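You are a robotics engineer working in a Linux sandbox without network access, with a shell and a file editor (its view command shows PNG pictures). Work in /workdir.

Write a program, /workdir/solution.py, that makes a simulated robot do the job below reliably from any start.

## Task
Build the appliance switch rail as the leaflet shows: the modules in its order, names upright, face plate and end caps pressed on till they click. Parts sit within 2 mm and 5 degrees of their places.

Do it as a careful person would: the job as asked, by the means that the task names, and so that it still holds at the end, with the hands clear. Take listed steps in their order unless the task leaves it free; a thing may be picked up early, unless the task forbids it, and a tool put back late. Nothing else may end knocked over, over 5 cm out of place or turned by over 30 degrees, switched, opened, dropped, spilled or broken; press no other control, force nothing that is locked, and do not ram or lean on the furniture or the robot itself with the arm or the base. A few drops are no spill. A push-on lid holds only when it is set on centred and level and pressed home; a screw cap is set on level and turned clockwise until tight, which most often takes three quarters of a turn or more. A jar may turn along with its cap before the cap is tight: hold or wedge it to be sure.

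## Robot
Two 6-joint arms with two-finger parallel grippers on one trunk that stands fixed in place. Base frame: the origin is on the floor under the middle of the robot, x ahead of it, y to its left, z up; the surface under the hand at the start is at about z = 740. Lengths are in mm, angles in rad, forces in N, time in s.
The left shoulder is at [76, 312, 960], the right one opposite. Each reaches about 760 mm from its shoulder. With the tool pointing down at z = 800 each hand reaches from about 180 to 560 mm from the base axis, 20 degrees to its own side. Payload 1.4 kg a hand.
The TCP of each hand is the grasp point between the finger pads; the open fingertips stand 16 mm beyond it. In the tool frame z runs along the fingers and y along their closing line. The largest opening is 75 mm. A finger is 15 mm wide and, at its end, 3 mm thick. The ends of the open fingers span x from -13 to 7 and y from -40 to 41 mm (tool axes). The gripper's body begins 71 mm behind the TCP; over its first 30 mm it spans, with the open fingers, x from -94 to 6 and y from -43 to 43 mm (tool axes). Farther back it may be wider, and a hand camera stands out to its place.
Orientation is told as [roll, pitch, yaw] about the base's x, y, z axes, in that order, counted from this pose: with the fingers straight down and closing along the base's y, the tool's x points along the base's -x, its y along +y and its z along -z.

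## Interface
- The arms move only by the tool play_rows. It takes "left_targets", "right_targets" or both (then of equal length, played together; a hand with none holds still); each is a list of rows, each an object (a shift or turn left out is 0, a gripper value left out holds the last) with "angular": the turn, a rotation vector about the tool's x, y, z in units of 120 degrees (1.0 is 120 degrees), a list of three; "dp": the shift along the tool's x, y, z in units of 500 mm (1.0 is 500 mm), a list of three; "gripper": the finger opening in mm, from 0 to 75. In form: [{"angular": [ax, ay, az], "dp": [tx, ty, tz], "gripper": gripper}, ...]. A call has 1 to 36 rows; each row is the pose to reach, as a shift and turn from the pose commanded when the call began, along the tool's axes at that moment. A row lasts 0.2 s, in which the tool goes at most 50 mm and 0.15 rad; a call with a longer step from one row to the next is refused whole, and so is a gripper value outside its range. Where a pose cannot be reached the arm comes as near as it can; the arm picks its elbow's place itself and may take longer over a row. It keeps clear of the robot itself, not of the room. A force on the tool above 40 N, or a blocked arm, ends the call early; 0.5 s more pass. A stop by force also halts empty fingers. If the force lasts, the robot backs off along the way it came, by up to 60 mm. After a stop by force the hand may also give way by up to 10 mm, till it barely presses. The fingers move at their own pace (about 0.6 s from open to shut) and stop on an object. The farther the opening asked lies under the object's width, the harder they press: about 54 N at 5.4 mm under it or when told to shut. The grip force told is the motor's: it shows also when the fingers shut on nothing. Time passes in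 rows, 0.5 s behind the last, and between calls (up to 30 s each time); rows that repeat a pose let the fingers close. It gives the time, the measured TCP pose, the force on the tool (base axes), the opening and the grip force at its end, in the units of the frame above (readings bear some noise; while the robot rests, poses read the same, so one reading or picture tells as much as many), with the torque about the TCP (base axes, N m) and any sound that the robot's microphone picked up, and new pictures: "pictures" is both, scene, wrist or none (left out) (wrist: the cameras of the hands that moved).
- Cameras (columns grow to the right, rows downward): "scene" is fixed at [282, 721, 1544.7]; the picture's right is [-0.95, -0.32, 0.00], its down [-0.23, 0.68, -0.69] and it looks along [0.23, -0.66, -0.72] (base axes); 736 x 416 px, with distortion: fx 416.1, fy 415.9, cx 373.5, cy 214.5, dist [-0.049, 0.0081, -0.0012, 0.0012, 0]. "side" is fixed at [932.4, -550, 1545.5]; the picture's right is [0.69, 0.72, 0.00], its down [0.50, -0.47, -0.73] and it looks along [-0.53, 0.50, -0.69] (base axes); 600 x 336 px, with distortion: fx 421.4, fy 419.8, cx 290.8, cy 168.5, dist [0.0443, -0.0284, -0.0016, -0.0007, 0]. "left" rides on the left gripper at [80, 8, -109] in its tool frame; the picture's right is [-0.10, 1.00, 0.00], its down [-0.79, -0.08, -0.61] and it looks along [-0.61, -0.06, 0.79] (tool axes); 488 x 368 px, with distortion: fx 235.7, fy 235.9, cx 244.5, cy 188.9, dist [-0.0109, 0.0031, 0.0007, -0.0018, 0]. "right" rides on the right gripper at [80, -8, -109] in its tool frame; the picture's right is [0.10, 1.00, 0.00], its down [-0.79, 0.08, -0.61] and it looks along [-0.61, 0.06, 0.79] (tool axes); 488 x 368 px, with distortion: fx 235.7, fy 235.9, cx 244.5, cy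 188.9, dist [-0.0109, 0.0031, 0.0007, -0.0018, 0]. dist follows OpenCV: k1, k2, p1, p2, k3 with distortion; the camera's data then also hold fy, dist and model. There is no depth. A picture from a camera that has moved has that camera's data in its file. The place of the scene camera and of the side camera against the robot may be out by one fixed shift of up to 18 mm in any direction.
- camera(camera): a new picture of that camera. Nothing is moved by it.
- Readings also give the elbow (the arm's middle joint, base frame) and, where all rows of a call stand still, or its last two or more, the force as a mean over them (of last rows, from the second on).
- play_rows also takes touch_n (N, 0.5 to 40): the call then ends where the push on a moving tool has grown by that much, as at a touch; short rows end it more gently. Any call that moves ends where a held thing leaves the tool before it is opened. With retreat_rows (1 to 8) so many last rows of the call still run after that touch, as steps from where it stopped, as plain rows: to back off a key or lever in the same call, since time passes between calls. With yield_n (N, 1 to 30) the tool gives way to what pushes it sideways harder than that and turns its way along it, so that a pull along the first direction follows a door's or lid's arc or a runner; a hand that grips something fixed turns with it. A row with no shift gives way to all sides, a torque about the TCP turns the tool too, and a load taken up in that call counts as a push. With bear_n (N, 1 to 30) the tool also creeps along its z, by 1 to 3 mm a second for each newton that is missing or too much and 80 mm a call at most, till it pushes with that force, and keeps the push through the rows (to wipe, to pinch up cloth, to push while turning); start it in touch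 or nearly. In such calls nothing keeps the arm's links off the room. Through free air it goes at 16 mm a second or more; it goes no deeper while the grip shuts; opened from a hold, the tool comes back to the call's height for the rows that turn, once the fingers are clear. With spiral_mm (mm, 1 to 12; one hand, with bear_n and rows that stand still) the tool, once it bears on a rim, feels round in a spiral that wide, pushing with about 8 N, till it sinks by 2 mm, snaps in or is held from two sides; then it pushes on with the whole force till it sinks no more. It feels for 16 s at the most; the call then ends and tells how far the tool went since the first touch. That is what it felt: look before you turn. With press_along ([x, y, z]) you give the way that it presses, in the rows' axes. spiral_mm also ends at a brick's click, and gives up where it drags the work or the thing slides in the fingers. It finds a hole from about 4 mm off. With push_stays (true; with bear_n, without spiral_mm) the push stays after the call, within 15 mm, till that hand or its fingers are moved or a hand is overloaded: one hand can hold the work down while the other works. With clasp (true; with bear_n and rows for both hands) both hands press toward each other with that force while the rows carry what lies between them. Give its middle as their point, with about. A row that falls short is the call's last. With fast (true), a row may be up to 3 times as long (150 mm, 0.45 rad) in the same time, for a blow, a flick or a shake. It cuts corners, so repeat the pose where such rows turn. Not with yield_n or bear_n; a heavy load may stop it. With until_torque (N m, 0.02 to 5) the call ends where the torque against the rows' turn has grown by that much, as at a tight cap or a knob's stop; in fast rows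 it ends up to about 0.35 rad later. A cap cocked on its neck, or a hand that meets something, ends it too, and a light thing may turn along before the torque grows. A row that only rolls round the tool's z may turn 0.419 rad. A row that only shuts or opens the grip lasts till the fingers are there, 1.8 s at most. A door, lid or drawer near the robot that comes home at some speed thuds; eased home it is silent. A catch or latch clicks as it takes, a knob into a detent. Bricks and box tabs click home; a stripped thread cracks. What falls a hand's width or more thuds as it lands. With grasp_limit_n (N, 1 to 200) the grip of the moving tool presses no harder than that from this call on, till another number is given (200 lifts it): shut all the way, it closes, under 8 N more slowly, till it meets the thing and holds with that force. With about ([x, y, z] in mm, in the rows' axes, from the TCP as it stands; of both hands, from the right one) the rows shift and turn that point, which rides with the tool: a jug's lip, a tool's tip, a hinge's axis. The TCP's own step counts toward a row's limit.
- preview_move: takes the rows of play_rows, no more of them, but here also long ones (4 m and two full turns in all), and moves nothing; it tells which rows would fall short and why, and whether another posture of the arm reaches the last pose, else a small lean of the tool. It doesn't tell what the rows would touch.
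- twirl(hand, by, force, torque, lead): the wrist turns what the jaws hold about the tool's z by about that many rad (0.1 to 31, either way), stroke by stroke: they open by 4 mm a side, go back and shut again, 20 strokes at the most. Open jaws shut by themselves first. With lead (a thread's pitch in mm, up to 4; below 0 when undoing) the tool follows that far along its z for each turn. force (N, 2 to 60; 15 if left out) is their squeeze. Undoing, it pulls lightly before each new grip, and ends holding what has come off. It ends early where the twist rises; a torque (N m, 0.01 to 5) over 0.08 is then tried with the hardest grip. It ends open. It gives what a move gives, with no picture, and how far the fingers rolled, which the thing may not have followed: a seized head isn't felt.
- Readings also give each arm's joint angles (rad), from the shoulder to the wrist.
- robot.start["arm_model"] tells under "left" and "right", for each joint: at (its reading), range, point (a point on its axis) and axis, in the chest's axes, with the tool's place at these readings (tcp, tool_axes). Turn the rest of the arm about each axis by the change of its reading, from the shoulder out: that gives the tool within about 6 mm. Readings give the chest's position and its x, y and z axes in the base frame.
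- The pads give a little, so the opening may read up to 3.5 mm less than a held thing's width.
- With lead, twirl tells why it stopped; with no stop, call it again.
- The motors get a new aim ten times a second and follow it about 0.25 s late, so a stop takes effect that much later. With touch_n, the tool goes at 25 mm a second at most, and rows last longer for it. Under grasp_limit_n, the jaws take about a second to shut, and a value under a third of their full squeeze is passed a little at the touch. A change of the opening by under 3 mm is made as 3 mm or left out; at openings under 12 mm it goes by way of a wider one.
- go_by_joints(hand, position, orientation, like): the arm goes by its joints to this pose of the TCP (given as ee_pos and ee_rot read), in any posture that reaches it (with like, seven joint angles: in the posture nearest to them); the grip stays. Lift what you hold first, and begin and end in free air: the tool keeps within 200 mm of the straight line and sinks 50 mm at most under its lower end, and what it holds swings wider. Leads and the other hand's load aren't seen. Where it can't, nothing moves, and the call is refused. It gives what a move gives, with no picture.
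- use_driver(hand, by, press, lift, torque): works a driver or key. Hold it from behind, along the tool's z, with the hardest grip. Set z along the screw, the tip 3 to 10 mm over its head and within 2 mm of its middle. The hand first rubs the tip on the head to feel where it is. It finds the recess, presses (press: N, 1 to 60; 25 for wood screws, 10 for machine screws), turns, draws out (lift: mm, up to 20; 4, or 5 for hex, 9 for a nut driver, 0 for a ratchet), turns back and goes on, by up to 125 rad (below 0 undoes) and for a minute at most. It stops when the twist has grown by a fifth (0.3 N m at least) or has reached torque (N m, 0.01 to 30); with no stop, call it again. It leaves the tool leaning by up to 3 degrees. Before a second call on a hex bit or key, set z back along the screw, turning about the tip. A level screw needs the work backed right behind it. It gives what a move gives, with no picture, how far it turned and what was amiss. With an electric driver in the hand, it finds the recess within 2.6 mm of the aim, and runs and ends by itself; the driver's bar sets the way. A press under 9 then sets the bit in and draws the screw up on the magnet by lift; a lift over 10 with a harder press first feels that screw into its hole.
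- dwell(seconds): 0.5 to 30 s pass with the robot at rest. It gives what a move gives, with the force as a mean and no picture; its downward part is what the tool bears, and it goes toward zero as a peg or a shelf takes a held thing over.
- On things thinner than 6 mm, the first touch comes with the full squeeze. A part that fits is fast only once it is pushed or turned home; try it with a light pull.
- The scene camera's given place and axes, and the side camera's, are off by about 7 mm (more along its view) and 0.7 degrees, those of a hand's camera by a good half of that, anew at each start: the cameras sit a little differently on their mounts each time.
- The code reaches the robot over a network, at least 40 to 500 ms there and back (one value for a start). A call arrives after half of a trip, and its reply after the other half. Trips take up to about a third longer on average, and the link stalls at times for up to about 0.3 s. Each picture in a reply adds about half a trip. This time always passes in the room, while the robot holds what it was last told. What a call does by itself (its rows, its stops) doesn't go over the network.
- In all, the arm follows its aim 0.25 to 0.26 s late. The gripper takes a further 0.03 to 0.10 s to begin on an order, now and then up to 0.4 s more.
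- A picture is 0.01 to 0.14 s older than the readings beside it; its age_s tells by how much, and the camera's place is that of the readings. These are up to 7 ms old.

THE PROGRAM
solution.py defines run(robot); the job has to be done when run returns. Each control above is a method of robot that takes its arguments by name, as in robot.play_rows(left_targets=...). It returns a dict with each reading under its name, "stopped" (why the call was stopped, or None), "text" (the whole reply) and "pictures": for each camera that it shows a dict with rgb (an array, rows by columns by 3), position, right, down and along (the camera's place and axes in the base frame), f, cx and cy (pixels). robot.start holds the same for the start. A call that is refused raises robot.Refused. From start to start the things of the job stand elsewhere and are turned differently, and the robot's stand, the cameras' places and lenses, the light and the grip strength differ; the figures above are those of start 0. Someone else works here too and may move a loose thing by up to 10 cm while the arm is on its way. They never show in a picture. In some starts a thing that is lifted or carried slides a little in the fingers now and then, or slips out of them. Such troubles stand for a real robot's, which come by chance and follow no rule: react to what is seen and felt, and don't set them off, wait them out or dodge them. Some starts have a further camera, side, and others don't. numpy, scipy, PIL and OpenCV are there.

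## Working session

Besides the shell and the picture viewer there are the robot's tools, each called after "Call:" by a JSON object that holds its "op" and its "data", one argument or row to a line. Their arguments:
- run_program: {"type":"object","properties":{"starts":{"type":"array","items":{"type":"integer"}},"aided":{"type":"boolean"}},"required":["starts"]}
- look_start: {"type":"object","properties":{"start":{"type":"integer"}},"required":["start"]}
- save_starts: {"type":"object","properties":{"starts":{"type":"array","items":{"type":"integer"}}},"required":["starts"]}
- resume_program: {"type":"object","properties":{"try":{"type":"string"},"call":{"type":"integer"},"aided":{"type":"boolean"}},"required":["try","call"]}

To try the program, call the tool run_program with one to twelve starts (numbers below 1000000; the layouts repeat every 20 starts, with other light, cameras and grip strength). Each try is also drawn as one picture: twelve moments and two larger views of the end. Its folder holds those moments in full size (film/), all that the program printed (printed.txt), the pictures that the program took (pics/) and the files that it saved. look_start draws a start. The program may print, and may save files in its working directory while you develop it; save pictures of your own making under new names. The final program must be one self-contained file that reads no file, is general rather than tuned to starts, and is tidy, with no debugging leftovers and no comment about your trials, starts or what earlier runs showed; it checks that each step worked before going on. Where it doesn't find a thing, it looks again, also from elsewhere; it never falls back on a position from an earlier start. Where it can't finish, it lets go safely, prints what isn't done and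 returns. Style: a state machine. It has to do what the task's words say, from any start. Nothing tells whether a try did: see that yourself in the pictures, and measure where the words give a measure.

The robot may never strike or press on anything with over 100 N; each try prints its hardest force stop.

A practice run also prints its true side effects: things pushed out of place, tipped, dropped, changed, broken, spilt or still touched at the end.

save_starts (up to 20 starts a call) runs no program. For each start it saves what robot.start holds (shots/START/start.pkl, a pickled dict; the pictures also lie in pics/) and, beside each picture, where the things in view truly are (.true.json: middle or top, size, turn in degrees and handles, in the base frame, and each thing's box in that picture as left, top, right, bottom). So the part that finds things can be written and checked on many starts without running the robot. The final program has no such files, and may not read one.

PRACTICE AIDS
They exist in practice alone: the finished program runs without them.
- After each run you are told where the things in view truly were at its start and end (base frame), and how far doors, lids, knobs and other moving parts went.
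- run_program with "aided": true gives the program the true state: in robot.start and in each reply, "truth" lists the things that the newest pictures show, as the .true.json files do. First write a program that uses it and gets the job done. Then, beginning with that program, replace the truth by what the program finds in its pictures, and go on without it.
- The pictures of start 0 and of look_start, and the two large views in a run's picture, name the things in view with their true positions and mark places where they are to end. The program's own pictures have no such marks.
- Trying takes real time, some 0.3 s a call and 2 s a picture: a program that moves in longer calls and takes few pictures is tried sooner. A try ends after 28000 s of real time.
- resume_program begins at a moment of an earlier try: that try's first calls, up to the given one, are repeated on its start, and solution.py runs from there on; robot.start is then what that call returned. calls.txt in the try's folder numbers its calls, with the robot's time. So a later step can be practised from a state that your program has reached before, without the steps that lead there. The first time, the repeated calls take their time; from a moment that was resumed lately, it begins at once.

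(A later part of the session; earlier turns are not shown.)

```bash
cd /workdir && cat src/b_kit.py && cat src/f_find.py
```

```text
# --------------------------------------------------------------------------- the kit
# Part frames: x across the rail, y along it toward the gland, z up from the part's underside.

TABLE_Z, BOARD_Z, BOARD_THICK = 740.0, 752.0, 10.3
BOARD_HALF = (125.0, 430.0)
PITCH = 28.0
SLOT_Y = (3.5 - np.arange(8)) * PITCH
TROUGH_HIGH, GRID_HIGH, PLATE_HIGH, MODULE_HIGH, CAP_HIGH = 34.0, 15.8, 13.5, 43.7, 24.3
GRID_SINK, MODULE_SINK, PIN_LONG = 8.0, 28.3, 10.6
GRID_TOP, CAP_Y = TROUGH_HIGH - GRID_SINK + GRID_HIGH, 138.2
# How a fallen module may lie: its pose in a frame that has z up, and by how many degrees its flange lifts the head.
FALLEN = {"on its side": (shift(-12, 0, 10.7) @ turn(Y, 90) @ turn(Z, 90), 4.6),
          "on its edge": (shift(-12, 0, 17.6) @ turn(Y, 90), 7.2),
          "on its head": (shift(z=MODULE_HIGH) @ turn(Y, 180) @ turn(Z, 90), 0)}
# A part's form is its kind, unless it has fallen over. The face plate may land with its skirts up.
OVERTURNED, OVERTURN = "overturned", shift(z=PLATE_HIGH) @ turn(X, 180)
KINDS = {OVERTURNED: "plate", **dict.fromkeys(FALLEN, "module")}


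class Shape:
    """Edge points with their directions and face normals, and boxes that block the view.

    It is searched for by the outline of its top, or else of a face at the given height.
    """

    def __init__(self, spacing=2.0, face=None):
        self.spacing, self.face = spacing, face
        self.points, self.along, self.normals, self.boxes = [], [], [], []
        self.rest = np.eye(4)

    def edge(self, a, b, normal_a, normal_b):
        a, b = np.array(a, float), np.array(b, float)
        length = np.linalg.norm(b - a)
        count = max(1, int((length - 2) / self.spacing))
        margin = min(1.5 / length, 1 / 3)
        for share in margin + (1 - 2 * margin) * (np.arange(count) + 0.5) / count:
            self.points.append(a + (b - a) * share)
            self.along.append((b - a) / length)
            self.normals.append([normal_a, normal_b])

    def rim(self, hx, hy, z, y=0.0, up=1, out=1, ends=True):
        for s in (1, -1):
            self.edge((s * hx, y - hy, z), (s * hx, y + hy, z), up * Z, out * s * X)
            if ends:
                self.edge((-hx, y + s * hy, z), (hx, y + s * hy, z), up * Z, out * s * Y)

    def posts(self, hx, hy, low, high):
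        for s in (1, -1):
            for t in (1, -1):
                self.edge((s * hx, t * hy, low), (s * hx, t * hy, high), s * X, t * Y)

    def ring(self, centre, radius):
        for angle in np.arange(12) * np.pi / 6:
            self.points.append(centre + radius * np.array([np.cos(angle), np.sin(angle), 0]))
            self.along.append([-np.sin(angle), np.cos(angle), 0])
            self.normals.append([Z, Z])

    def box(self, xs, ys, zs):
        self.boxes.append([[min(xs), min(ys), min(zs)], [max(xs), max(ys), max(zs)]])

    def ladder(self, hx, hy, low, high, window_x, window_y):
        for s in (1, -1):
            self.box((s * window_x, s * hx), (-hy, hy), (low, high))
        for ys in zip(np.r_[hy, SLOT_Y - window_y], np.r_[SLOT_Y + window_y, -hy]):
            self.box((-window_x, window_x), ys, (low, high))
        self.rim(hx, hy, high)
        self.posts(hx, hy, 0, high)
        for y in SLOT_Y:
            self.rim(window_x, window_y, high, y, out=-1)

    def finish(self):
        for name in ("points", "along", "normals", "boxes"):
            setattr(self, name, np.array(getattr(self, name), float))
        self.low, self.high = self.boxes[:, 0].min(0), self.boxes[:, 1].max(0)
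        self.centre, self.face = (self.low + self.high) / 2, self.face or self.high[2]
        self.radius = np.linalg.norm(self.high - self.centre)
        return self

    def toppled(self, T, lean):
        """This shape in the pose T; at rest its +x end is raised by lean degrees."""
        shape = Shape()
        shape.points, shape.boxes = carry(T, self.points), np.sort(carry(T, self.boxes), axis=1)
        shape.along, shape.normals = (np.array(vectors) @ T[:3, :3].T for vectors in (self.along, self.normals))
        shape.rest = about(shape.boxes[..., 0].min() * X, turn(Y, -lean))
        return shape


def make_shapes():
    board = Shape(6.0)
    board.rim(*BOARD_HALF, 0)
    board.rim(*BOARD_HALF, -BOARD_THICK, up=-1)
    board.box((-BOARD_HALF[0], BOARD_HALF[0]), (-BOARD_HALF[1], BOARD_HALF[1]), (-BOARD_THICK, -0.6))

    trough = Shape()
    for s in (1, -1):
        trough.box((s * 24, s * 26.9), (-150.2, 150.2), (0, TROUGH_HIGH))
        trough.box((-26.9, 26.9), (s * 125.6, s * 150.2), (0, TROUGH_HIGH))
        for t in (1, -1):
            trough.ring(np.array([t * 14, s * CAP_Y, TROUGH_HIGH]), 4.1)
    trough.box((-26.9, 26.9), (-150.2, 150.2), (0, 2))
    trough.rim(26.9, 150.2, TROUGH_HIGH)
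    trough.rim(24, 125.6, TROUGH_HIGH, out=-1)
    trough.posts(26.9, 150.2, 8, TROUGH_HIGH)

    grid = Shape()
    grid.ladder(23.5, 125, 0, GRID_HIGH, 18.2, 11.45)
    grid.rim(23.5, 125, 0, up=-1)

    plate, overturned = Shape(), Shape(face=2)
    plate.ladder(27, 125, PLATE_HIGH - 2, PLATE_HIGH, 15.7, 11.15)
    overturned.ladder(25, 125, 0, 2, 15.7, 11.15)
    overturned.rim(27, 125, PLATE_HIGH, ends=False)
    for shape in (plate, overturned):
        shape.rim(27, 125, 0, up=-1, ends=False)
        for s in (1, -1):
            shape.box((s * 25, s * 27), (-125, 125), (0, PLATE_HIGH))

    module = Shape()
    flange = MODULE_SINK + 1.5
    module.box((-17.6, 17.6), (-10.7, 10.7), (0, MODULE_SINK))
    module.box((-21.2, 21.2), (-13, 13), (MODULE_SINK, flange))
    module.box((-14.75, 14.75), (-10.4, 10.4), (flange, MODULE_HIGH))
    module.rim(17.6, 10.7, 0, up=-1)
    module.posts(17.6, 10.7, 0, MODULE_SINK)
    module.rim(21.2, 13, flange)
    module.rim(14.75, 10.4, MODULE_HIGH)
    module.posts(14.75, 10.4, flange, MODULE_HIGH)

    cap = Shape()
    cap.box((-26.3, 26.3), (-11.3, 11.3), (PIN_LONG, CAP_HIGH))
    cap.rim(26.3, 11.3, CAP_HIGH)
    cap.rim(26.3, 11.3, PIN_LONG, up=-1)
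    cap.posts(26.3, 11.3, PIN_LONG, CAP_HIGH)

    shapes = dict(board=board, trough=trough, grid=grid, plate=plate, overturned=overturned, module=module, cap=cap)
    shapes.update({form: module.toppled(T, lean) for form, (T, lean) in FALLEN.items()})
    return {kind: shape.finish() for kind, shape in shapes.items()}


SHAPES = make_shapes()
COLOURS = ("red", "yellow", "green", "blue")
KIT = ([("trough", "pale"), ("grid", "dark"), ("plate", "pale")] + [("module", colour) for colour in COLOURS]
       + [("module", "pale")] * 4 + [("cap", "dark")] * 2)
LONG = ("trough", "grid", "plate")


def name_of(kind, colour):
    if kind == "module":
        return f"{colour} module" if colour in COLOURS else "fuse"
    return {"plate": "face plate", "cap": "end cap"}.get(kind, kind)


class Part:
    """A thing of the kit. Its pose T is in the room, in the tool frame of its holder, or on its base."""

    def __init__(self, form, T, colour=None):
        self.form, self.T, self.colour = form, T, colour
        self.kind = KINDS.get(form, form)
        self.holder = self.base = None
        self.seen, self.match, self.askew = 0, 0.0, False

    @property
    def name(self):
        return name_of(self.kind, self.colour)

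    @property
    def shape(self):
        return SHAPES[self.form]

    @property
    def world(self):
        if self.holder:
            return self.holder.tool @ self.T
        return self.base.T @ self.T if self.base else self.T

    def correct(self, step):
        self.T = self.T @ from_twist(step)


# --------------------------------------------------------------------------- finding things


def find_board(view):
    """The board's pose from a fixed camera, and how well its outline fits, from 0 to 1."""
    step, half, band = 5.0, (500.0, 800.0), 20.0
    best = 0.0, None
    wood = view.wood()
    xs, ys = (np.abs(np.arange(-h - band, h + band + 1, step)) - h for h in BOARD_HALF)
    beyond = np.maximum(xs[:, None], ys[None])
    inner, outer = (beyond < 0) & (beyond >= -band), beyond > 0
    template = (inner / inner.sum() - outer / outer.sum()).astype(np.float32)
    for yaw in np.arange(-90, 90, 1.0):
        plane = shift(500, 0, BOARD_Z) @ turn(Z, yaw)
        flat, shown = view.flatten(plane, half, step, wood)
        _, fit, _, (column, row) = cv2.minMaxLoc(cv2.matchTemplate(flat * shown, template, cv2.TM_CCORR))
        if fit > best[0]:
            best = fit, plane @ shift(*(np.array([row, column]) * step + BOARD_HALF + band - half))
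    return best


# Tints against pale grey.
TINTS = {"red": (1.07, -0.2, -0.4), "yellow": (0.2, -1.0, -0.05), "green": (-0.58, -0.64, -0.18),
         "blue": (-0.3, 0.55, -0.24), "pale": (0.02, -0.03, 0.0), "dark": (0.0, 0.02, -0.27),
         "wood": (0.13, -0.23, -0.04), "brown": (0.17, -0.24, -0.4)}


def colours_at(view, points):
    return view.sample(view.project(points)[None], view.rgb)[0].astype(float)


def colour_of(view, part, parts):
    """Name of the colour that the part's faces have in the picture; the board's wood sets the white."""
    index, shape = view.visible(part, parts), part.shape
    rays = carry(inverse(part.world), view.T[:3, 3]) - shape.points[index]
    normals = shape.normals[index]
    facing = np.einsum("nkj,nj->nk", normals, rays) > 0.3 * np.linalg.norm(rays, axis=1, keepdims=True)
    if part.kind == "cap":
        facing &= normals[..., 2] > 0.9
    inside = (shape.points[index, None] - 2.5 * normals[:, ::-1])[facing]
    if len(inside) < 10 or view.wood_tint is None:
        return None
    seen = tint(np.median(colours_at(view, carry(part.world, inside)), axis=0)) - view.wood_tint + TINTS["wood"]
    name = min(TINTS, key=lambda name: np.linalg.norm(seen - TINTS[name]))
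    # The black caps gleam on top; the pale modules and the trough's inside are dark in the shade.
    return {("cap", "pale"): "dark", ("module", "dark"): "pale", ("trough", "dark"): "pale"}.get((part.kind, name), name)


def likely_places(view, shape, plane, half, count):
    """Poses on a patch of the plane in which the shape's top outline fits the picture, best first."""
    step, pad = 1.5, int(shape.radius / 3) + 1
    top = (shape.normals[..., 2].max(1) > 0.9) & (np.abs(shape.points[:, 2] - shape.face) < 7)
    some = np.random.default_rng(0).permutation(np.flatnonzero(top))[:100]
    points, along = shape.points[some], shape.along[some]
    flat, shown = view.flatten(plane @ shift(z=np.median(points[:, 2])), half, step, view.image)
    maps = [cv2.dilate(np.where(shown, strength, np.float32(0.1)), np.ones((3, 3)))[::2, ::2]
            for strength in edge_strengths(flat)]
    rows, columns = maps[0].shape
    maps = np.pad(np.array(maps), ((0, 0), (pad, pad), (pad, pad)), constant_values=0.1)
    best, best_yaw = np.zeros((2, rows, columns), np.float32)
    for yaw in np.arange(-90, 90, np.degrees(3 / shape.radius)):
        R = turn(Z, yaw)[:3, :3]
        cells = np.round((points @ R.T)[:, :2] / (2 * step)).astype(int) + pad
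        directions = direction_of((along @ R.T)[:, :2] * (1, -1))
        fit = sum(maps[k, row:row + rows, column:column + columns] for k, (row, column) in zip(directions, cells))
        best_yaw[fit > best] = yaw
        best = np.maximum(best, fit)
    peaks = np.argwhere(best == cv2.dilate(best, np.ones((3, 3))))
    peaks = peaks[np.argsort(-best[tuple(peaks.T)])[:count]]
    return [plane @ shift(*(peak * 2 * step - half)) @ turn(Z, best_yaw[tuple(peak)]) for peak in peaks]


def fit_part(views, part, parts, cov, tries):
    """Moves the part about its middle, as far as cov allows, till its edges fit the pictures."""
    middle = part.T @ pose(part.shape.centre)
    scores = [view.scorer([part], parts, middle) for view in views]
    twist = climb(lambda twists: np.mean([score(twists) for score in scores], axis=0), cov, tries)
    part.T = middle @ from_twist(twist) @ pose(-part.shape.centre)


def match_of(view, part, parts):
    """How well the part's edges fit the picture, from 0 to 1."""
    index = view.visible(part, parts)
    if len(index) < 0.25 * len(part.shape.points):
        return 0.0
    _, uv, normal, _ = view.edges(inverse(view.T) @ part.T, part.shape.points[index], part.shape.along[index])
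    offset, weight = view.find_edges(uv, normal, 1.1)
    good = weight * (np.abs(offset) < 1)
    if part.shape.radius < 100:
        return good.mean()
    stretch = np.digitize(part.shape.points[index, 1], (-100, 100))
    return np.mean([(good[stretch == k].sum() + 1) / ((stretch == k).sum() + 4) for k in range(3)])


def overlap(a, b, margin):
    """Whether two parts, seen from above, come within the margin of each other."""
    rectangles = []
    for part in (a, b):
        centre, (width, length), angle = cv2.minAreaRect(carry(part.world, part.shape.points)[:, :2].astype(np.float32))
        rectangles.append((centre, (width + margin, length + margin), angle))
    return cv2.rotatedRectangleIntersection(*rectangles)[0] != cv2.INTERSECT_NONE


def candidates(view, form, plane, half, parts, high, berth=8):
    """Parts of this form that the picture may show on a patch of the plane, each with its match."""
    found = []
    for T in likely_places(view, SHAPES[form], plane, half, 10 if KINDS.get(form, form) in LONG else 60):
        part = Part(form, T @ SHAPES[form].rest)
        if not any(overlap(part, other, berth if other.kind in LONG else -6) for other in parts):
            fit_part([view], part, parts + [part], spread6(2.0, high, 0.1, np.degrees(2.5 / part.shape.radius)), 300)
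            part.match = match_of(view, part, parts + [part])
            if part.match > 0.4:
                part.colour = colour_of(view, part, parts + [part])
                found.append(part)
    return found


def backing(part, others):
    """What a candidate's match gains from the best one in other pictures that agrees with it."""
    agreeing = [other.match for other in others if other.colour == part.colour and gap(part.T, other.T)[0] < 5]
    return 0.5 * (max(agreeing, default=0.4) - 0.4)


def flat_forms(kind):
    return [kind, OVERTURNED] if kind == "plate" else [kind]


def find_askew(views, kind, colour, plane, parts):
    """A long part that leans on others or lies on them, or None. The last two pictures look along it."""
    found, wide = [], np.diag(np.r_[5, 4, 6, np.radians([3, 9, 1.5])] ** 2)
    for form, view, height in product(flat_forms(kind), views[-2:], (5, 17, 29, 41)):
        shape = SHAPES[form]
        for T, lean in product(likely_places(view, shape, plane @ shift(z=height), (130, 130), 3), (-25, 0, 25)):
            part = Part(form, T @ about(shape.face * Z, turn(Y, lean)), colour)
            fit_part(views, part, [part], wide, 800)
            fit_part(views, part, parts + [part], wide / 8, 400)
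            part.match = np.mean(sorted(match_of(view, part, parts + [part]) for view in views)[-3:])
            if part.match > 0.66 and any(colour_of(view, part, parts + [part]) == colour for view in views):
                found.append(part)
    return max(found, key=lambda part: part.match, default=None)


def lying_modules(views, colour, plane, half, parts):
    """Candidates for a module on the table, the board or the rail, whichever way up."""
    ways = [("module", 0), ("on its head", 0), *product(("on its side", "on its edge"), (0, 180))]
    for view, height, (form, yaw) in product(views, (TABLE_Z - BOARD_Z, 0, GRID_TOP), ways):
        level = plane @ shift(z=height) @ turn(Z, yaw)
        beside = [other for other in parts if carry(other.world, other.shape.high)[2] > level[2, 3] + 3]
        for part in candidates(view, form, level, half, beside, 0.5, -6):
            borne = height <= 0 or any(overlap(part, other, 0) for other in parts if other.kind in LONG)
            if borne and part.colour == colour and part.match > 0.45:
                yield part


def tipped_modules(views, colour, parts):
    """Candidates for a module that has tipped into a free window of the grid."""
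    windows = [part.world @ shift(y=y) for part in parts if part.kind == "grid" and part.base for y in SLOT_Y]
    free = [window for window in windows if all(gap(part.world, window)[0] > 20 for part in parts if part.kind == "module")]
    for window, axis, lean in product(free, (X, Y), (-55, -28, 28, 55)):
        part = Part("module", window @ shift(z=GRID_HIGH + 14) @ turn(axis, lean) @ pose(-SHAPES["module"].centre), colour)
        fit_part(views, part, parts + [part], spread6(4, 3, 9, 5), 600)
        if any(colour_of(view, part, parts + [part]) == colour for view in views):
            yield part


def find_fallen(views, colour, plane, half, parts):
    """The module of this colour that best fits all the pictures, however it has come to rest, or None."""
    found = [*lying_modules(views, colour, plane, half, parts), *tipped_modules(views, colour, parts)]
    for part in found:
        for cov in (spread6(2.5, 2.5, 7, 4), spread6(1, 1, 2.5, 2)):
            fit_part(views, part, parts + [part], cov, 600)
        matches = [match_of(view, part, parts + [part]) for view in views]
        part.match = sum(matches) / (np.count_nonzero(matches) + 0.3)
    return max((part for part in found if part.match > 0.5), key=lambda part: part.match, default=None)


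def gland_side(views, trough):
    """1 if the black gland is at the trough's +y end, -1 if at the other, None if that isn't clear.

    An end counts only in pictures from its own half, as the trough hides it in the others.
    """
    brightness = []
    for end in (1, -1):
        points = carry(trough.T, [(x, end * y, 20) for x in (-3, 0, 3) for y in (162, 165, 168)])
        shown = [view for view in views if end * (inverse(trough.T) @ view.T)[1, 3] > 0
                 and view.clear(view.project(points)).all() and view.wood_tint is not None]
        if not shown:
            return None
        brightness.append(np.median([(tint(colours_at(view, points)) - view.wood_tint)[:, 2] for view in shown]))
    contrast = brightness[1] - brightness[0]
    return int(np.sign(contrast)) if abs(contrast) > 0.08 else None


def upside_down(view, module):
    """Whether a coloured module shows its white window, which belongs above the name, on its -x side."""
    def whiteness(side):
        points = [(side * x, y, MODULE_HIGH) for x in (8.5, 9.5, 10.5) for y in (-3, -1, 1, 3)]
        return np.median(colours_at(view, carry(module.T, points)).min(1))

    return whiteness(-1) > 1.25 * whiteness(1)


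def leaflet_drawing():
    """How dark the leaflet draws the rail from above, and the map from this picture's pixels to mm."""
    x, y = np.meshgrid(np.arange(-48, 49.0, 3), np.arange(-180, 190.0, 3), indexing="ij")
    body = (np.abs(x) < 26) & (np.abs(y) < 151)
    caps, gland = body & (np.abs(y) > 126), (np.abs(x) < 8) & (np.abs(y - 161) < 10)
    ink = (0.45 * body + 0.55 * caps + gland).astype(np.float32)
    return cv2.GaussianBlur(ink, (0, 0), 1.0), np.array([[0, 3, -48], [3, 0, -180], [0, 0, 1.0]])


def mapped(H, points):
    return cv2.perspectiveTransform(np.array([points], float), H)


def find_drawings(view, ink):
    """Maps from the rail's mm to the pixels of whole drawings that look like it from above, best first."""
    smooth = cv2.GaussianBlur(ink, (0, 0), 2.0)
    blots = np.argwhere((smooth == cv2.dilate(smooth, np.ones((7, 7)))) & (smooth > 0.6) & (view.mask == 0))[:, ::-1]
    template, to_mm = leaflet_drawing()
    border, slots = list(product((-45, 45), np.linspace(-170, 170, 11))), list(product([0], SLOT_Y))
    found = []
    for a, b in permutations(blots, 2):
        along = (a - b) / (2 * CAP_Y)
        H = np.r_[np.c_[(along[1], -along[0]), along, (a + b) / 2], [Z]]
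        paper, drawn = (view.sample(mapped(H, points), ink) for points in (border, slots))
        if 42 < np.linalg.norm(a - b) < 170 and np.median(paper) < 0.1 and drawn.min() > 0.2:
            try:
                fit, H = cv2.findTransformECC(template, ink, (H @ to_mm).astype(np.float32), cv2.MOTION_HOMOGRAPHY,
                                              (cv2.TERM_CRITERIA_COUNT | cv2.TERM_CRITERIA_EPS, 30, 1e-4), None, 1)
            except cv2.error:
                continue
            H = H @ np.linalg.inv(to_mm)
            if fit > 0.92 and view.clear(mapped(H, border)).all():
                found.append((fit, H))
    return [H for _, H in sorted(found, key=lambda entry: -entry[0])]


def read_leaflet(view):
    """What goes into each slot, from the gland on; None if the picture doesn't show it clearly."""
    rgb = cv2.GaussianBlur(view.rgb, (0, 0), 1.0)
    shade = tint(rgb) - tint(cv2.morphologyEx(cv2.GaussianBlur(rgb, (0, 0), 1.5), cv2.MORPH_CLOSE, np.ones((31, 31))))
    ink = -shade[..., 2] / 0.3
    hues = np.array([TINTS[name][:2] for name in COLOURS])
    hues /= np.linalg.norm(hues, axis=1, keepdims=True)
    for H in find_drawings(view, ink):
        strength = view.sample(mapped(H, [(0, y) for y in SLOT_Y]), shade)[0][:, :2] @ hues.T
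        slots = dict(zip(strength.argmax(0), COLOURS))
        clarity = strength.max(0).min() - np.abs(np.delete(strength, list(slots), 0)).max()
        gland, far_end = view.sample(mapped(H, [(0, 161), (0, -161)]), ink)[0]
        if len(slots) == len(COLOURS) and clarity > 0.25 and gland > far_end + 0.5:
            return [slots.get(slot, "pale") for slot in range(len(SLOT_Y))]
    return None
```

```bash
cd /workdir && cat src/i_job.py; cat dv.py; cat flip_solution.py
```

```text
# --------------------------------------------------------------------------- the job

FIT = {"grid": fit_grid, "module": fit_module, "plate": fit_plate, "cap": fit_cap}
SEAT_Z = {"grid": TROUGH_HIGH - GRID_SINK, "module": TROUGH_HIGH - GRID_SINK + GRID_HIGH - MODULE_SINK,
          "plate": TROUGH_HIGH, "cap": TROUGH_HIGH - PIN_LONG}
# How far above its seat a part stays when it hasn't gone in.
PERCH = {"grid": GRID_SINK, "module": MODULE_SINK, "cap": PIN_LONG}
# For each kind, the plainest first: the least match that counts as found, and the height of its rack on the board.
FINDING = {"trough": (0.74, 0), "grid": (0.62, 8), "plate": (0.66, 8), "cap": (0.76, 2), "module": (0.46, 0)}
# Places of the TCP in the board's frame, y toward the arm's own side, and the hand's tilt in degrees.
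OVERVIEW = (-150, 20, 175, 24)
VIEWPOINTS = [(-165, 250, 200, 24), (-110, 300, 150, 22), OVERVIEW]
MORE_VIEWPOINTS = [(-70, 340, 140, 24), (-120, 170, 150, 20), (-90, 0, 150, 28),
                   (-200, 100, 170, 12), (-200, 330, 170, 12), (-290, 200, 170, 0)]
# The arm, its y in the board's frame, and the hand's yaw and tilt in degrees.
LEAFLET_VIEWS = [("left", -20, -14, 57), ("left", -20, -32, 62), ("left", 20, 8, 62), ("left", 0, -10, 52),
                 ("right", -80, 0, 58), ("right", -150, -10, 55), ("left", 130, 0, 55)]
MOST_SETBACKS = 10


class GiveUp(Exception):
    """The job can't be finished."""


class Step:
    """A part of some kind and colour that belongs at y along the trough."""

    def __init__(self, kind, colour, y=0.0):
        self.kind, self.colour, self.y = kind, colour, y
        self.name, self.place = name_of(kind, colour), shift(0, y, SEAT_Z[kind])


class Job:
    """The state machine: each state is a method that returns the next state.

    find_board, survey, find_gland, read_leaflet; then for each step choose, pick, fit, release, check,
    press and tick_off; at last inspect. From choose, search looks for a part that is missing. From pick, put_aside
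    stands the part within better reach or rolls a fallen module toward upright, and turn_over rights the face plate.
    A setback leads through recover to the state noted in resume.
    """

    def __init__(self, robot):
        self.robot, self.belief = robot, Belief()
        self.arms = [Arm(robot, side, self.belief) for side in ("left", "right")]
        self.board = self.plan = self.trouble = self.gland = self.steps = self.last_seen = None
        self.missing, self.setbacks, self.balked, self.resume = list(KIT), 0, [], self.find_board

    def run(self):
        state = self.find_board
        while state:
            if state in (self.survey, self.choose, self.check):
                self.resume = state
            try:
                state = state()
            except (Trouble, self.robot.Refused) as trouble:
                print(f"Setback: {trouble}")
                self.trouble = trouble
                self.setbacks += 1
                state = self.recover if self.setbacks <= MOST_SETBACKS else self.give_up
            except GiveUp as reason:
                print(f"Giving up: {reason}")
                state = self.give_up

    # ----- helpers

    @property
    def trough(self):
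        return next(part for part in self.belief.parts if part.kind == "trough")

    @property
    def fitted(self):
        return [part for part in self.belief.parts if part.base]

    @property
    def latched(self):
        """Whether one more part has clicked home than those that are ticked off."""
        return sum(arm.clicks for arm in self.arms) > sum(part.kind in PRESSING for part in self.fitted)

    @property
    def deliver(self):
        """The state that deals with the part in the hand."""
        if self.plan.onward:
            return self.turn_over
        return self.fit if self.plan.spot is None else self.put_aside

    def others(self, part=None):
        return [other for other in self.belief.parts if other not in (part, self.board)]

    def seat(self, step):
        return self.trough.T @ step.place

    def use(self, arm):
        """Makes room for an arm."""
        if arm is not self.arm:
            park(self.arm)
        self.arm = arm
        arm.settle()
        return arm

    def look_from(self, arm, x, y, z, tilt, yaw=0):
        goal = self.board.T @ shift(x, y * arm.sign, z) @ pointing(yaw * arm.sign, tilt)
        travel(self.use(arm), goal, 880, grip=None if arm.held else 75)
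        return arm.look()

    def take_in(self, part, cov):
        self.missing.remove((part.kind, part.colour))
        self.belief.enter(part, cov)

    def discover(self, views, x, y, half, astray):
        """Takes in the missing parts that the pictures show around a place in the board's frame."""
        for kind, (least, rack) in FINDING.items():
            if all(kind != wanted for wanted, _ in self.missing):
                continue
            found = []
            ways = product(flat_forms(kind), {rack, 0, TABLE_Z - BOARD_Z}) if astray else [(kind, rack)]
            for view, (form, height) in product(views, ways):
                high = 1.5 if height > 0 else 0.3
                for part in candidates(view, form, self.board.T @ shift(x, y, height), half, self.others(), high):
                    on_board = np.all(np.abs((inverse(self.board.T) @ part.T)[:2, 3]) < BOARD_HALF)
                    if on_board == (height >= 0):
                        found.append((part, high, view))
            rated = [(part.match + backing(part, [other for other, _, source in found if source is not view]), part, high)
                     for part, high, view in found]
            for worth, part, high in sorted(rated, key=lambda entry: -entry[0]):
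                sought = worth > least and (kind, part.colour) in self.missing
                if sought and not any(overlap(part, other, -3) for other in self.others()):
                    self.take_in(part, spread6(3.0, high, 0.2, np.degrees(2.5 / part.shape.radius)))
            if kind in LONG and any(kind == wanted for wanted, _ in self.missing):
                break
        self.belief.observe(self.arm, views[-1])

    def discover_fallen(self, views, x, y, half):
        """Takes in the missing modules that the pictures show around a place, whichever way up they are."""
        for colour in [colour for kind, colour in self.missing if kind == "module"]:
            part = find_fallen(views, colour, self.board.T @ shift(x, y), half, self.others())
            if part:
                self.take_in(part, spread6(2, 1, 2, 2))

    def mistaken(self, view, part):
        """Whether a picture shows that a small loose part isn't what or where it is thought to be."""
        if part.base or part.holder or part.kind in LONG or part.seen < 60:
            return False
        return part.match < FAINT_MATCH or colour_of(view, part, self.belief.parts) in {"pale", *COLOURS} - {part.colour}

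    def lose(self, part):
        self.last_seen = (inverse(self.board.T) @ part.world)[:2, 3]
        if part.holder:
            part.T, part.holder.held, part.holder = part.world, None, None
        self.belief.forget(part)
        self.missing.append((part.kind, part.colour))

    def note_drop(self, part):
        """A part that fell over its seat should rest on the rail; elsewhere it has to be searched for.

        The face plate is always searched for: in a single picture the bare rail may pass for it.
        """
        seat, perch = self.seat(self.steps[0]), PERCH.get(part.kind)
        if perch and self.plan.spot is None and np.linalg.norm((part.world - seat)[:2, 3]) < 25:
            note_resting(part.holder, seat[2, 3] + perch / 2, spread6(4, perch / 2, 4, np.degrees(4 / part.shape.radius)))
        else:
            self.lose(part)

    def take_stock(self, lost):
        """After a setback, gives up what is no longer sure."""
        held = self.arm.held
        if held and self.arm.opening < self.plan.grasp.width - 6:
            self.note_drop(held)
        elif lost and lost.kind == "trough" and self.fitted:
            self.belief.loosen(lost, spread6(8, 0, 0, 2))
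        elif lost and lost is not held:
            self.lose(lost)
        elif held and self.setbacks > 1:
            self.belief.loosen(held, nudged(held) / 4)

    def obstacles(self, part):
        """What the hand has to keep off. For all but a module it goes in close beside whatever the part rests on."""
        if part.kind == "module":
            return [*self.others(part), self.board]
        return [other for other in self.others(part) if not overlap(part, other, -6)]

    def best_plan(self, step):
        """The best way to bring a fitting part to its seat, or else nearer to it. One that lies on the rail goes first."""
        parts = [part for part in self.others() if (part.kind, part.colour) == (step.kind, step.colour) and not part.base]
        parts = [part for part in parts if overlap(part, self.trough, -6)] or parts
        settings = [(part, self.seat(step), self.arms, self.obstacles(part)) for part in parts]
        plans = [plan for setting in settings for plan in direct_plans(*setting)]
        plans = plans or [plan for setting in settings for plan in relay_plans(*setting, self.board)]
        if not plans:
            raise Lost(parts[0], "can't be got at")
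        return max(plans, key=lambda plan: plan.merit)

    def righting_plan(self, part):
        """The next move that helps to right a fallen part; after setbacks, other grasps get their turn."""
        planners = [turning_plans] if part.form == OVERTURNED else [rolling_plans, fetching_plans]
        plans = [plan for planner in planners for plan in planner(part, self.arms, self.obstacles(part), self.board)]
        if not plans:
            raise Lost(part, "has fallen where it can't be got at")
        fresh = [plan for plan in plans if all(sum(gap(part.T @ plan.grasp.T, T)) > 30 for T in self.balked)]
        return max(fresh or plans, key=lambda plan: plan.merit)

    # ----- states

    def find_board(self):
        pictures = self.robot.start["pictures"]
        for name in ("scene", "side", "scene"):
            if name in pictures:
                fit, T = find_board(View(pictures[name]))
                if fit > 0.35:
                    self.board = Part("board", T)
                    self.belief.anchor(self.board, self.arms, 14, 1.2)
                    return self.survey
                for arm in self.arms:
                    park(self.use(arm))
                pictures = {**pictures, **self.robot.camera(camera="scene")["pictures"]}
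        raise GiveUp("the board with the kit isn't to be seen")

    def survey(self):
        views = [self.look_from(arm, *viewpoint) for arm in self.arms[::-1] for viewpoint in VIEWPOINTS]
        self.discover(views, 0, 0, np.add(BOARD_HALF, 10), False)
        if ("trough", "pale") not in self.missing:
            self.gland = gland_side(views, self.trough)
        return self.choose

    def search(self):
        """Looks for what is missing around the place where it was last seen."""
        if self.last_seen is None:
            return self.search_all_over
        (x, y), views = self.last_seen, []
        # In a single picture a fallen module may pass for a standing one.
        wary = "module" in dict(self.missing) and (self.setbacks > 1 or not isinstance(self.trouble, Lost))
        for dx, dy in ((-40, 0), (-70, 90), (-70, -90), (-130, 0)):
            arm = self.arms[int(y + dy < -30)]
            views.append(self.look_from(arm, np.clip(x + dx, -240, -50), np.clip(y + dy, -400, 400) * arm.sign, 135, 14))
            if not wary:
                self.discover(views[-1:], x, y, (170, 170), True)
            if not self.missing:
                return self.choose
        self.discover_fallen(views, x, y, (250, 250))
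        for kind, colour in [thing for thing in self.missing if thing[0] in ("grid", "plate")]:
            ends = [self.look_from(arm, np.clip(x + 30, -200, 20), np.clip(y * arm.sign + 70, 40, 400), 150, 0, -90)
                    for arm in self.arms]
            part = find_askew(views + ends, kind, colour, self.board.T @ shift(x, y), self.others())
            if part:
                # Until the grid is in, such a part is in the way and is first stood on the table.
                part.askew = not self.fitted
                self.take_in(part, spread6(2, 2, 1.5, 1))
        return self.search_all_over if self.missing else self.choose

    def search_all_over(self):
        """Looks from every viewpoint, and goes round again for as long as that brings parts to light."""
        views, wanted = [], len(self.missing)
        for viewpoint, arm in product(MORE_VIEWPOINTS + VIEWPOINTS, self.arms):
            views.append(self.look_from(arm, *viewpoint))
            for part in self.others():
                if self.mistaken(views[-1], part):
                    self.lose(part)
            self.discover(views[-1:], -50, 0, np.add(BOARD_HALF, 100), True)
            if not self.missing:
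                return self.choose
        if len(self.missing) < wanted:
            return self.search_all_over
        self.discover_fallen(views, -110, 0, (300, 560))
        if self.missing:
            raise GiveUp("can't find: " + ", ".join(name_of(*thing) for thing in self.missing))
        return self.choose

    def find_gland(self):
        """The leaflet's order and the way up of the names count from the trough's gland."""
        for viewpoint in VIEWPOINTS + MORE_VIEWPOINTS:
            arms = sorted(self.arms, key=lambda arm: arm is not self.arm)
            self.gland = gland_side([self.look_from(arm, *viewpoint) for arm in arms], self.trough)
            if self.gland:
                return self.choose
        raise GiveUp("the trough's gland isn't to be seen")

    def read_leaflet(self):
        for side, y, yaw, tilt in LEAFLET_VIEWS:
            arm = self.use(self.arms[side == "right"])
            travel(arm, self.board.T @ shift(100, y, 130) @ pointing(yaw, tilt), 880, grip=75)
            order = read_leaflet(arm.snap())
            if order:
                modules = [Step("module", colour, y * self.gland) for colour, y in zip(order, SLOT_Y)]
                modules.sort(key=lambda step: step.colour not in COLOURS)
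                caps = [Step("cap", "dark", y) for y in (CAP_Y, -CAP_Y)]
                self.steps = [Step("grid", "dark"), *modules, Step("plate", "pale"), *caps]
                return self.choose
        raise GiveUp("the leaflet can't be read")

    def choose(self):
        if self.missing:
            return self.search
        if self.gland is None:
            return self.find_gland
        if self.steps is None:
            return self.read_leaflet
        if not self.steps:
            return self.inspect
        if self.plan and self.plan.part.holder:
            self.use(self.plan.grasp.arm)
            return self.deliver
        for part in self.others():
            if part.form != part.kind:
                self.plan = self.righting_plan(part)
                return self.pick
        if not self.fitted:
            # Later the rail would be in the way of a far reach for the face plate.
            self.plan = self.best_plan(next(step for step in self.steps if step.kind == "plate"))
            if self.plan.spot is not None:
                return self.pick
        self.plan = self.best_plan(self.steps[0])
        return self.pick

    def pick(self):
        part, grasp = self.plan.part, self.plan.grasp
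        arm = self.use(grasp.arm)
        self.balked.append(part.T @ grasp.T)
        view = approach(arm, part, grasp)
        if self.mistaken(view, part):
            raise Lost(part)
        named = part.form == "module" and part.colour in COLOURS
        if named and upside_down(view, Part("module", part.T @ turn(Z, 90 - 90 * self.gland))):
            part.T = part.T @ turn(Z, 180)
            self.belief.enter(part, spread6(1.5, 0.3, 0.2, 2))
            return self.choose
        take(arm, part, grasp)
        self.balked.clear()
        return self.deliver

    def turn_over(self):
        giver, onward = self.arm, self.plan.onward
        bring(giver, meeting(giver))
        take_over(giver, onward)
        self.plan = onward
        withdraw(giver)
        self.use(onward.grasp.arm)
        return self.put_aside

    def put_aside(self):
        set_down(self.arm, self.plan)
        return self.choose

    def fit(self):
        arm, step, part = self.arm, self.steps[0], self.plan.part
        FIT[step.kind](arm, lambda: self.seat(step), np.sign(step.y))
        arm.look(touching=True)
        off = to_twist(inverse(self.seat(step)) @ part.world)
        if not self.latched and (off[2] > (5 if step.kind == "cap" else 4) or np.linalg.norm(off[:2]) > 5):
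            raise Trouble(f"the {step.name} didn't go in")
        return self.release

    def release(self):
        self.belief.loosen(self.trough, spread6(0.5, 0, 0, 0.1))
        let_go(self.arm, 42 if self.steps[0].kind == "module" else self.plan.grasp.opening, self.seat(self.steps[0])[2, 3])
        return self.check

    def check(self):
        """Makes sure that the part has stayed in its seat, if need be from a second viewpoint."""
        step, part = self.steps[0], self.plan.part

        def seated():
            distance, angle = gap(part.T, self.seat(step))
            return part.match > FAINT_MATCH and distance < 4 and angle < 6

        if not seated():
            self.belief.loosen(part, nudged(part))
            self.look_from(self.arm, *OVERVIEW)
            if not seated() and not self.latched:
                self.resume = self.choose
                raise Lost(part)
        return self.press if step.kind in PRESSING else self.tick_off

    def press(self):
        """Presses on the part till it clicks, and then on earlier ones in case one of them has come loose."""
        for part in [self.plan.part] * 2 + [part for part in self.fitted if part.kind in PRESSING]:
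            if not self.latched:
                choice = grasps(PRESSING, part.kind, sorted(self.arms, key=lambda arm: arm is not self.arm))
                grasp = max(choice, key=lambda grasp: grasp.ease(part.world) - grasp.cost)
                press_on(self.use(grasp.arm), part, grasp)
        if not self.latched:
            self.resume = self.choose
            raise Trouble(f"the {self.plan.part.name} didn't click")
        return self.tick_off

    def tick_off(self):
        self.belief.attach(self.plan.part, self.trough, self.steps.pop(0).place)
        self.setbacks = 0
        return self.choose

    def inspect(self):
        self.look_from(self.arm, *OVERVIEW)
        doubtful = [part.name for part in self.fitted if part.seen > 20 and part.match < FAINT_MATCH]
        park(self.arm)
        print("The rail is built." + (f" Not seen clearly in place: {', '.join(doubtful)}." if doubtful else ""))

    def recover(self):
        """Backs away from what went wrong and takes the work up again."""
        arm = self.arm
        if arm.held and self.latched:
            return self.release
        if self.resume == self.choose:
            self.take_stock(self.trouble.part if isinstance(self.trouble, Lost) else None)
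            if self.plan and not arm.held:
                arm.grip(self.plan.grasp.opening)
        if arm.tool[2, 3] < 870:
            back_off(arm, 40)
        arm.settle()
        if self.board and self.setbacks % 3 == 0:
            self.belief.loosen(arm, np.diag((0.1 * ERROR_SPREAD) ** 2))
            self.look_from(arm, *OVERVIEW)
        return self.check if self.latched else self.resume

    def give_up(self):
        """Stands a held part on the table, clears the hands and tells what is left."""
        for arm in self.arms:
            try:
                if arm.held:
                    if self.plan.spot is None:
                        spots = free_spots(arm.held, self.others(arm.held), self.board)
                        self.plan.spot = max(spots, key=self.plan.grasp.ease, default=arm.held.world)
                    set_down(self.use(arm), self.plan)
                elif self.plan and arm is self.arm:
                    arm.grip(self.plan.grasp.opening)
                park(arm)
            except (Trouble, self.robot.Refused) as trouble:
                print(f"The {arm.side} hand isn't clear: {trouble}")
        left = ["the whole rail"] if self.steps is None else [step.name for step in self.steps]
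        print("Not done: " + (", ".join(left) or "the last look"))


def run(robot):
    Job(robot).run()
import pickle,glob,cv2,numpy as np
from devlib import *
def load_drop(f):
    d=pickle.load(open(f,'rb'));views=[]
    for v in d['views']:
        V=View(dict(rgb=v['rgb'],f=v['focal'][0],fy=v['focal'][1],cx=v['centre'][0]+.5,cy=v['centre'][1]+.5,dist=v['dist'],position=v['T'][:3,3],right=v['T'][:3,0],down=v['T'][:3,1],along=v['T'][:3,2]))
        V.mask,V.wood_tint=v['mask'],v['wood'];views.append(V)
    parts=[Part(k,T,c) for k,c,T in d['parts']]
    return d,views,parts
if __name__=='__main__':
    l=[]
    for f in sorted(glob.glob('runs/041_*/drop*.pkl')):
        d,views,parts=load_drop(f)
        if len(views)==4:
            im=views[0].rgb[:230,:,::-1].copy();cv2.putText(im,f[14:-4],(3,14),0,.45,(0,255,255),1);l.append(im)
    while len(l)%3:l.append(l[0]*0)
    cv2.imwrite('tmp/f.jpg',np.vstack([np.hstack(l[i:i+3]) for i in range(0,len(l),3)]))
"""practice only: turns the face plate upside down on purpose, then lets the job deal with it"""
import sys;sys.path.insert(0,'/workdir')
from devlib import *
class Enough(Exception):pass
def truth(job,tag):
    job.robot.camera(camera='scene')
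    t=job.robot.truth.get('face plate');print('   TRUTH',tag,t and (t['centre'],t['yaw']+90,t['tilt']))
def flip(job,rng):
    part=next(p for p in job.others() if p.kind=='plate')
    for _ in range(200):
        spot=job.board.T@shift(rng.uniform(-260,-150),rng.uniform(-220,180),-12)@turn(Z,rng.choice([8,8,35])*rng.standard_normal())
        tmp=Part('plate',spot)
        if overlap(tmp,job.board,6) or any(overlap(tmp,o,15) for o in job.others(part)):continue
        ways=[(min(f.ease(part.T),s.ease(spot)),f,s) for g,t in permutations(job.arms) for f in grasps(PASSING,OVERTURNED,[g])[:1] for s in grasps(PASSING,'plate',[t])]
        e,f,s=max(ways,key=lambda w:w[0])
        if e>.5 and s.free(spot,[]):break
    else:raise Enough
    g=job.use(f.arm);approach(g,part,f);take(g,part,f);bring(g,meeting(g))
    o=Plan(0,Part(OVERTURNED,meeting(s.arm),'pale'),s,spot);take_over(g,o);job.plan=o;withdraw(g);job.use(s.arm);set_down(s.arm,o)
    truth(job,'flipped');print('   believed',tw(inverse(job.board.T)@o.part.T)+(568,45,752,0,0,0),o.part.match)
    raise Lost(o.part,'was flipped on purpose')
def run(robot,when=12,times=2,stop=True):
    rng=np.random.default_rng(int(abs(robot.start['left_ee_pos'][0])*1000));S=dict(n=0)
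    _c=DevJob.choose
    def choose(s):
        r=_c(s)
        if r==s.pick and len(s.steps)==when and s.plan.spot is None:
            if S['n']:truth(s,'righted')
            if S['n']<times:S['n']+=1;s.setbacks=0;flip(s,rng)
            elif stop:raise Enough
        return r
    DevJob.choose=choose
    try:dev_run(robot)
    except Enough:print('ENOUGH')
```

```bash
cd /workdir && cat devlib.py | head -80; ls runs/04[1-7]_*/drop*.pkl; ls runs/058*/; nproc
```

```text
import pickle,os,time,numpy as np,cv2
from rail import *
import rail,builtins
def print(*a,**k):
    with open('log.txt','a') as fh: builtins.print(*a,**k,file=fh)
if os.getcwd()=='/workdir': print=builtins.print
np.set_printoptions(precision=1,suppress=True,linewidth=200)
def overlay(view,parts,sc=2):
    im=cv2.resize(cv2.cvtColor((255*(view.rgb/255.)**.7).astype(np.uint8),cv2.COLOR_RGB2BGR),None,fx=sc,fy=sc,interpolation=cv2.INTER_CUBIC)
    for b in parts:
        i=view.visible(b,parts)
        if not len(i):continue
        for u in view.project(carry(b.world,b.shape.points[i])):cv2.circle(im,tuple(np.round(((u+.5)*sc-.5)*16).astype(int)),10,(255,0,255) if b.holder else (0,255,0),-1,cv2.LINE_AA,4)
    return cv2.rotate(im,cv2.ROTATE_180)
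def truth_world(B):
    P={}
    def add(n,k,x,y,z,cov):
        P[n]=Part(k,shift(x,y,z));B.enter(P[n],cov)
    add('board','board',568,45,752,spread6(1,.1,.01,.1))
    add('trough','trough',484,45,752,spread6(1,.2,.05,.2));add('grid','grid',571,45,760,spread6(1,.3,.1,.3));add('plate','plate',656,45,760,spread6(1,.3,.1,.3))
    for n,x,y in[('red',493,-225),('fuse1',493,250),('blue',568,415),('fuse2',493,380),('yellow',493,315),('fuse3',568,-325),('green',493,-160),('fuse4',493,-290)]:add(n,'module',x,y,752,spread6(1,.2,.2,1))
    add('capL','cap',493,445,754,spread6(1,.5,.5,1));add('capR','cap',493,-355,754,spread6(1,.5,.5,1))
    return P
def tw(T):
    t=to_twist(T);return np.r_[t[:3],np.degrees(t[3:])]
class Spy:
    """wraps the robot: counts calls, prints sounds"""
    def __init__(s,robot,n=0): s._r=robot;s.start=robot.start;s.Refused=robot.Refused;s.n=n;s.last=robot.start;s.truth={};pickle.dump(dict(robot.start),open('start.pkl','wb'))
    def __getattr__(s,k):
        if k.startswith('_'): raise AttributeError(k)
        f=getattr(s._r,k)
        def g(**kw):
            r=f(**kw);s.n+=1;s.last=r
            with open('replies.pkl','ab') as fh: pickle.dump((s.n,k,kw,{a:b for a,b in r.items() if a!='pictures'}),fh)
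            for t in r.get('truth') or []:
                s.truth[t['name']]=t
            for line in r['text'].split('\n'):
                if 'heard' in line: print('   [call',s.n,']',line[:200],[r[x+'_ft_force'] for x in('left','right') if x+'_targets' in kw],'bear' if 'bear_n' in kw else '')
            if r['stopped']:print('   [call',s.n,'] STOPPED',r['stopped'])
            return r
        return g
def save(name,state,arms):
    rb=arms[0].robot;keep=[a.reply for a in arms]
    for a in arms:a.robot=None;a.reply=None
    pickle.dump((rb.n,state),open(f'ck_{name}.pkl','wb'));print('CHECKPOINT',name,'after call',rb.n)
    for a,k in zip(arms,keep):a.robot=rb;a.reply=k
_look=Arm.look
def look(self,*a,**k):
    before=self.tool.copy();t=time.process_time();view=_look(self,*a,**k);n=self.robot.n
    parts=[p for p in self.belief.parts if p.holder in(None,self)]
    print(f'look {n} {self.side} corr',tw(inverse(before)@self.tool),' '.join(f'{p.name.split()[0] if p.kind=="module" else p.kind}:{p.seen}/{p.match:.2f}' for p in parts if p.seen>15),f'cpu {time.process_time()-t:.1f}')
    cv2.imwrite(f'o{n:03d}.jpg',overlay(view,parts),[cv2.IMWRITE_JPEG_QUALITY,88])
    return view
Arm.look=look
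def replies(run):
    out=[];fh=open(f'/workdir/runs/{run}/replies.pkl','rb')
    while True:
        try:out.append(pickle.load(fh))
        except EOFError:return out
def load(robot,path):
    n,state=pickle.load(open('/workdir/runs/'+path,'rb'));robot=Spy(robot,n)
    for a in state[1]:a.robot=robot;a.reply=robot.start
    return robot,state
def tr_(robot,name,near=None):
    ts=[t for t in robot.last.get('truth') or [] if name in t['name']]
    if near is not None and ts: ts=[min(ts,key=lambda t:np.linalg.norm(np.array(t['centre'])-near))]
    return [(t['centre'],t['yaw']+90,t['tilt'],t['foot_top_z']) for t in ts]
class Replay:
    """plays back the replies of a run, whatever is asked"""
    class Refused(Exception):pass
    def __init__(s,run):
        import glob,json
        s.log=replies(run);s.n=0;s.last=None
        s.start=pickle.load(open('/workdir/runs/%s/start.pkl'%run if os.path.exists('/workdir/runs/%s/start.pkl'%run) else '/workdir/shots/%s/start.pkl'%run.split('start')[1],'rb'))
        s.pics=[f for f in sorted(glob.glob(f'/workdir/runs/{run}/pics/*.png'),key=lambda f:int(f.split('/')[-1].split('_')[0])) if '/000_' not in f]
    def __getattr__(s,k):
        if k.startswith('_'): raise AttributeError(k)
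        def g(**kw):
            import json
            n,name,kw0,r=s.log[s.n];s.n+=1;assert name==k,(name,k,n)
runs/041_start2000/drop01.pkl
runs/041_start2001/drop01.pkl
runs/041_start2001/drop02.pkl
runs/041_start2001/drop03.pkl
runs/041_start2001/drop04.pkl
runs/041_start2002/drop01.pkl
runs/041_start2003/drop01.pkl
runs/041_start2003/drop02.pkl
runs/041_start2003/drop03.pkl
runs/041_start2003/drop04.pkl
runs/041_start2004/drop01.pkl
runs/041_start2005/drop01.pkl
runs/041_start2005/drop02.pkl
runs/041_start2006/drop01.pkl
runs/041_start2007/drop01.pkl
runs/042_start2000/drop01.pkl
runs/042_start2002/drop02.pkl
runs/042_start2003/drop01.pkl
runs/042_start2005/drop01.pkl
runs/042_start2006/drop01.pkl
runs/042_start2008/drop01.pkl
runs/042_start2009/drop01.pkl
runs/043_start2000/drop01.pkl
runs/043_start2000/drop02.pkl
runs/043_start2001/drop01.pkl
runs/043_start2001/drop02.pkl
runs/043_start2003/drop01.pkl
runs/043_start2005/drop01.pkl
runs/043_start2005/drop02.pkl
runs/043_start2006/drop01.pkl
runs/043_start2006/drop02.pkl
runs/043_start2009/drop01.pkl
runs/044_start2011/drop01.pkl
runs/044_start2012/drop02.pkl
runs/044_start2013/drop01.pkl
runs/044_start2013/drop02.pkl
runs/044_start2014/drop01.pkl
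runs/044_start2015/drop01.pkl
runs/045_start2011/drop01.pkl
runs/045_start2011/drop02.pkl
runs/046_start2013/drop01.pkl
runs/046_start2013/drop02.pkl
runs/047_start2015/drop01.pkl
runs/047_start2015/drop02.pkl
runs/058_start6060/:
calls.txt
ck016.pkl
ck018.pkl
ck034.pkl
ck062.pkl
ck064.pkl
ck093.pkl
ck128.pkl
ck145.pkl
ck175.pkl
events.pkl
film
film.png
log.txt
o004.jpg
o006.jpg
o008.jpg
o012.jpg
o014.jpg
o016.jpg
o020.jpg
o022.jpg
o024.jpg
o026.jpg
o029.jpg
o034.jpg
o036.jpg
o038.jpg
o041.jpg
o044.jpg
o046.jpg
o048.jpg
o054.jpg
o059.jpg
o064.jpg
o067.jpg
o069.jpg
o071.jpg
o073.jpg
o077.jpg
o080.jpg
o082.jpg
o088.jpg
o093.jpg
o096.jpg
o098.jpg
o100.jpg
o103.jpg
o106.jpg
o108.jpg
o110.jpg
o112.jpg
o114.jpg
o120.jpg
o125.jpg
o131.jpg
o134.jpg
o137.jpg
o139.jpg
o142.jpg
o145.jpg
o148.jpg
o150.jpg
o152.jpg
o154.jpg
o156.jpg
o159.jpg
o162.jpg
o164.jpg
o170.jpg
o175.jpg
pics
printed.txt
replies.pkl
solution.py
start.pkl

runs/058_start6061/:
calls.txt
ck016.pkl
ck018.pkl
ck032.pkl
ck064.pkl
ck080.pkl
ck106.pkl
ck137.pkl
ck141.pkl
ck164.pkl
events.pkl
film
film.png
log.txt
o004.jpg
o006.jpg
o008.jpg
o012.jpg
o014.jpg
o016.jpg
o020.jpg
o022.jpg
o024.jpg
o027.jpg
o032.jpg
o034.jpg
o036.jpg
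o038.jpg
o041.jpg
o044.jpg
o046.jpg
o048.jpg
o050.jpg
o056.jpg
o061.jpg
o067.jpg
o069.jpg
o072.jpg
o075.jpg
o077.jpg
o080.jpg
o083.jpg
o085.jpg
o087.jpg
o090.jpg
o093.jpg
o095.jpg
o101.jpg
o106.jpg
o109.jpg
o111.jpg
o113.jpg
o115.jpg
o118.jpg
o121.jpg
o123.jpg
o129.jpg
o134.jpg
o139.jpg
o141.jpg
o143.jpg
o145.jpg
o148.jpg
o151.jpg
o153.jpg
o159.jpg
o164.jpg
pics
printed.txt
replies.pkl
solution.py
start.pkl
2
```

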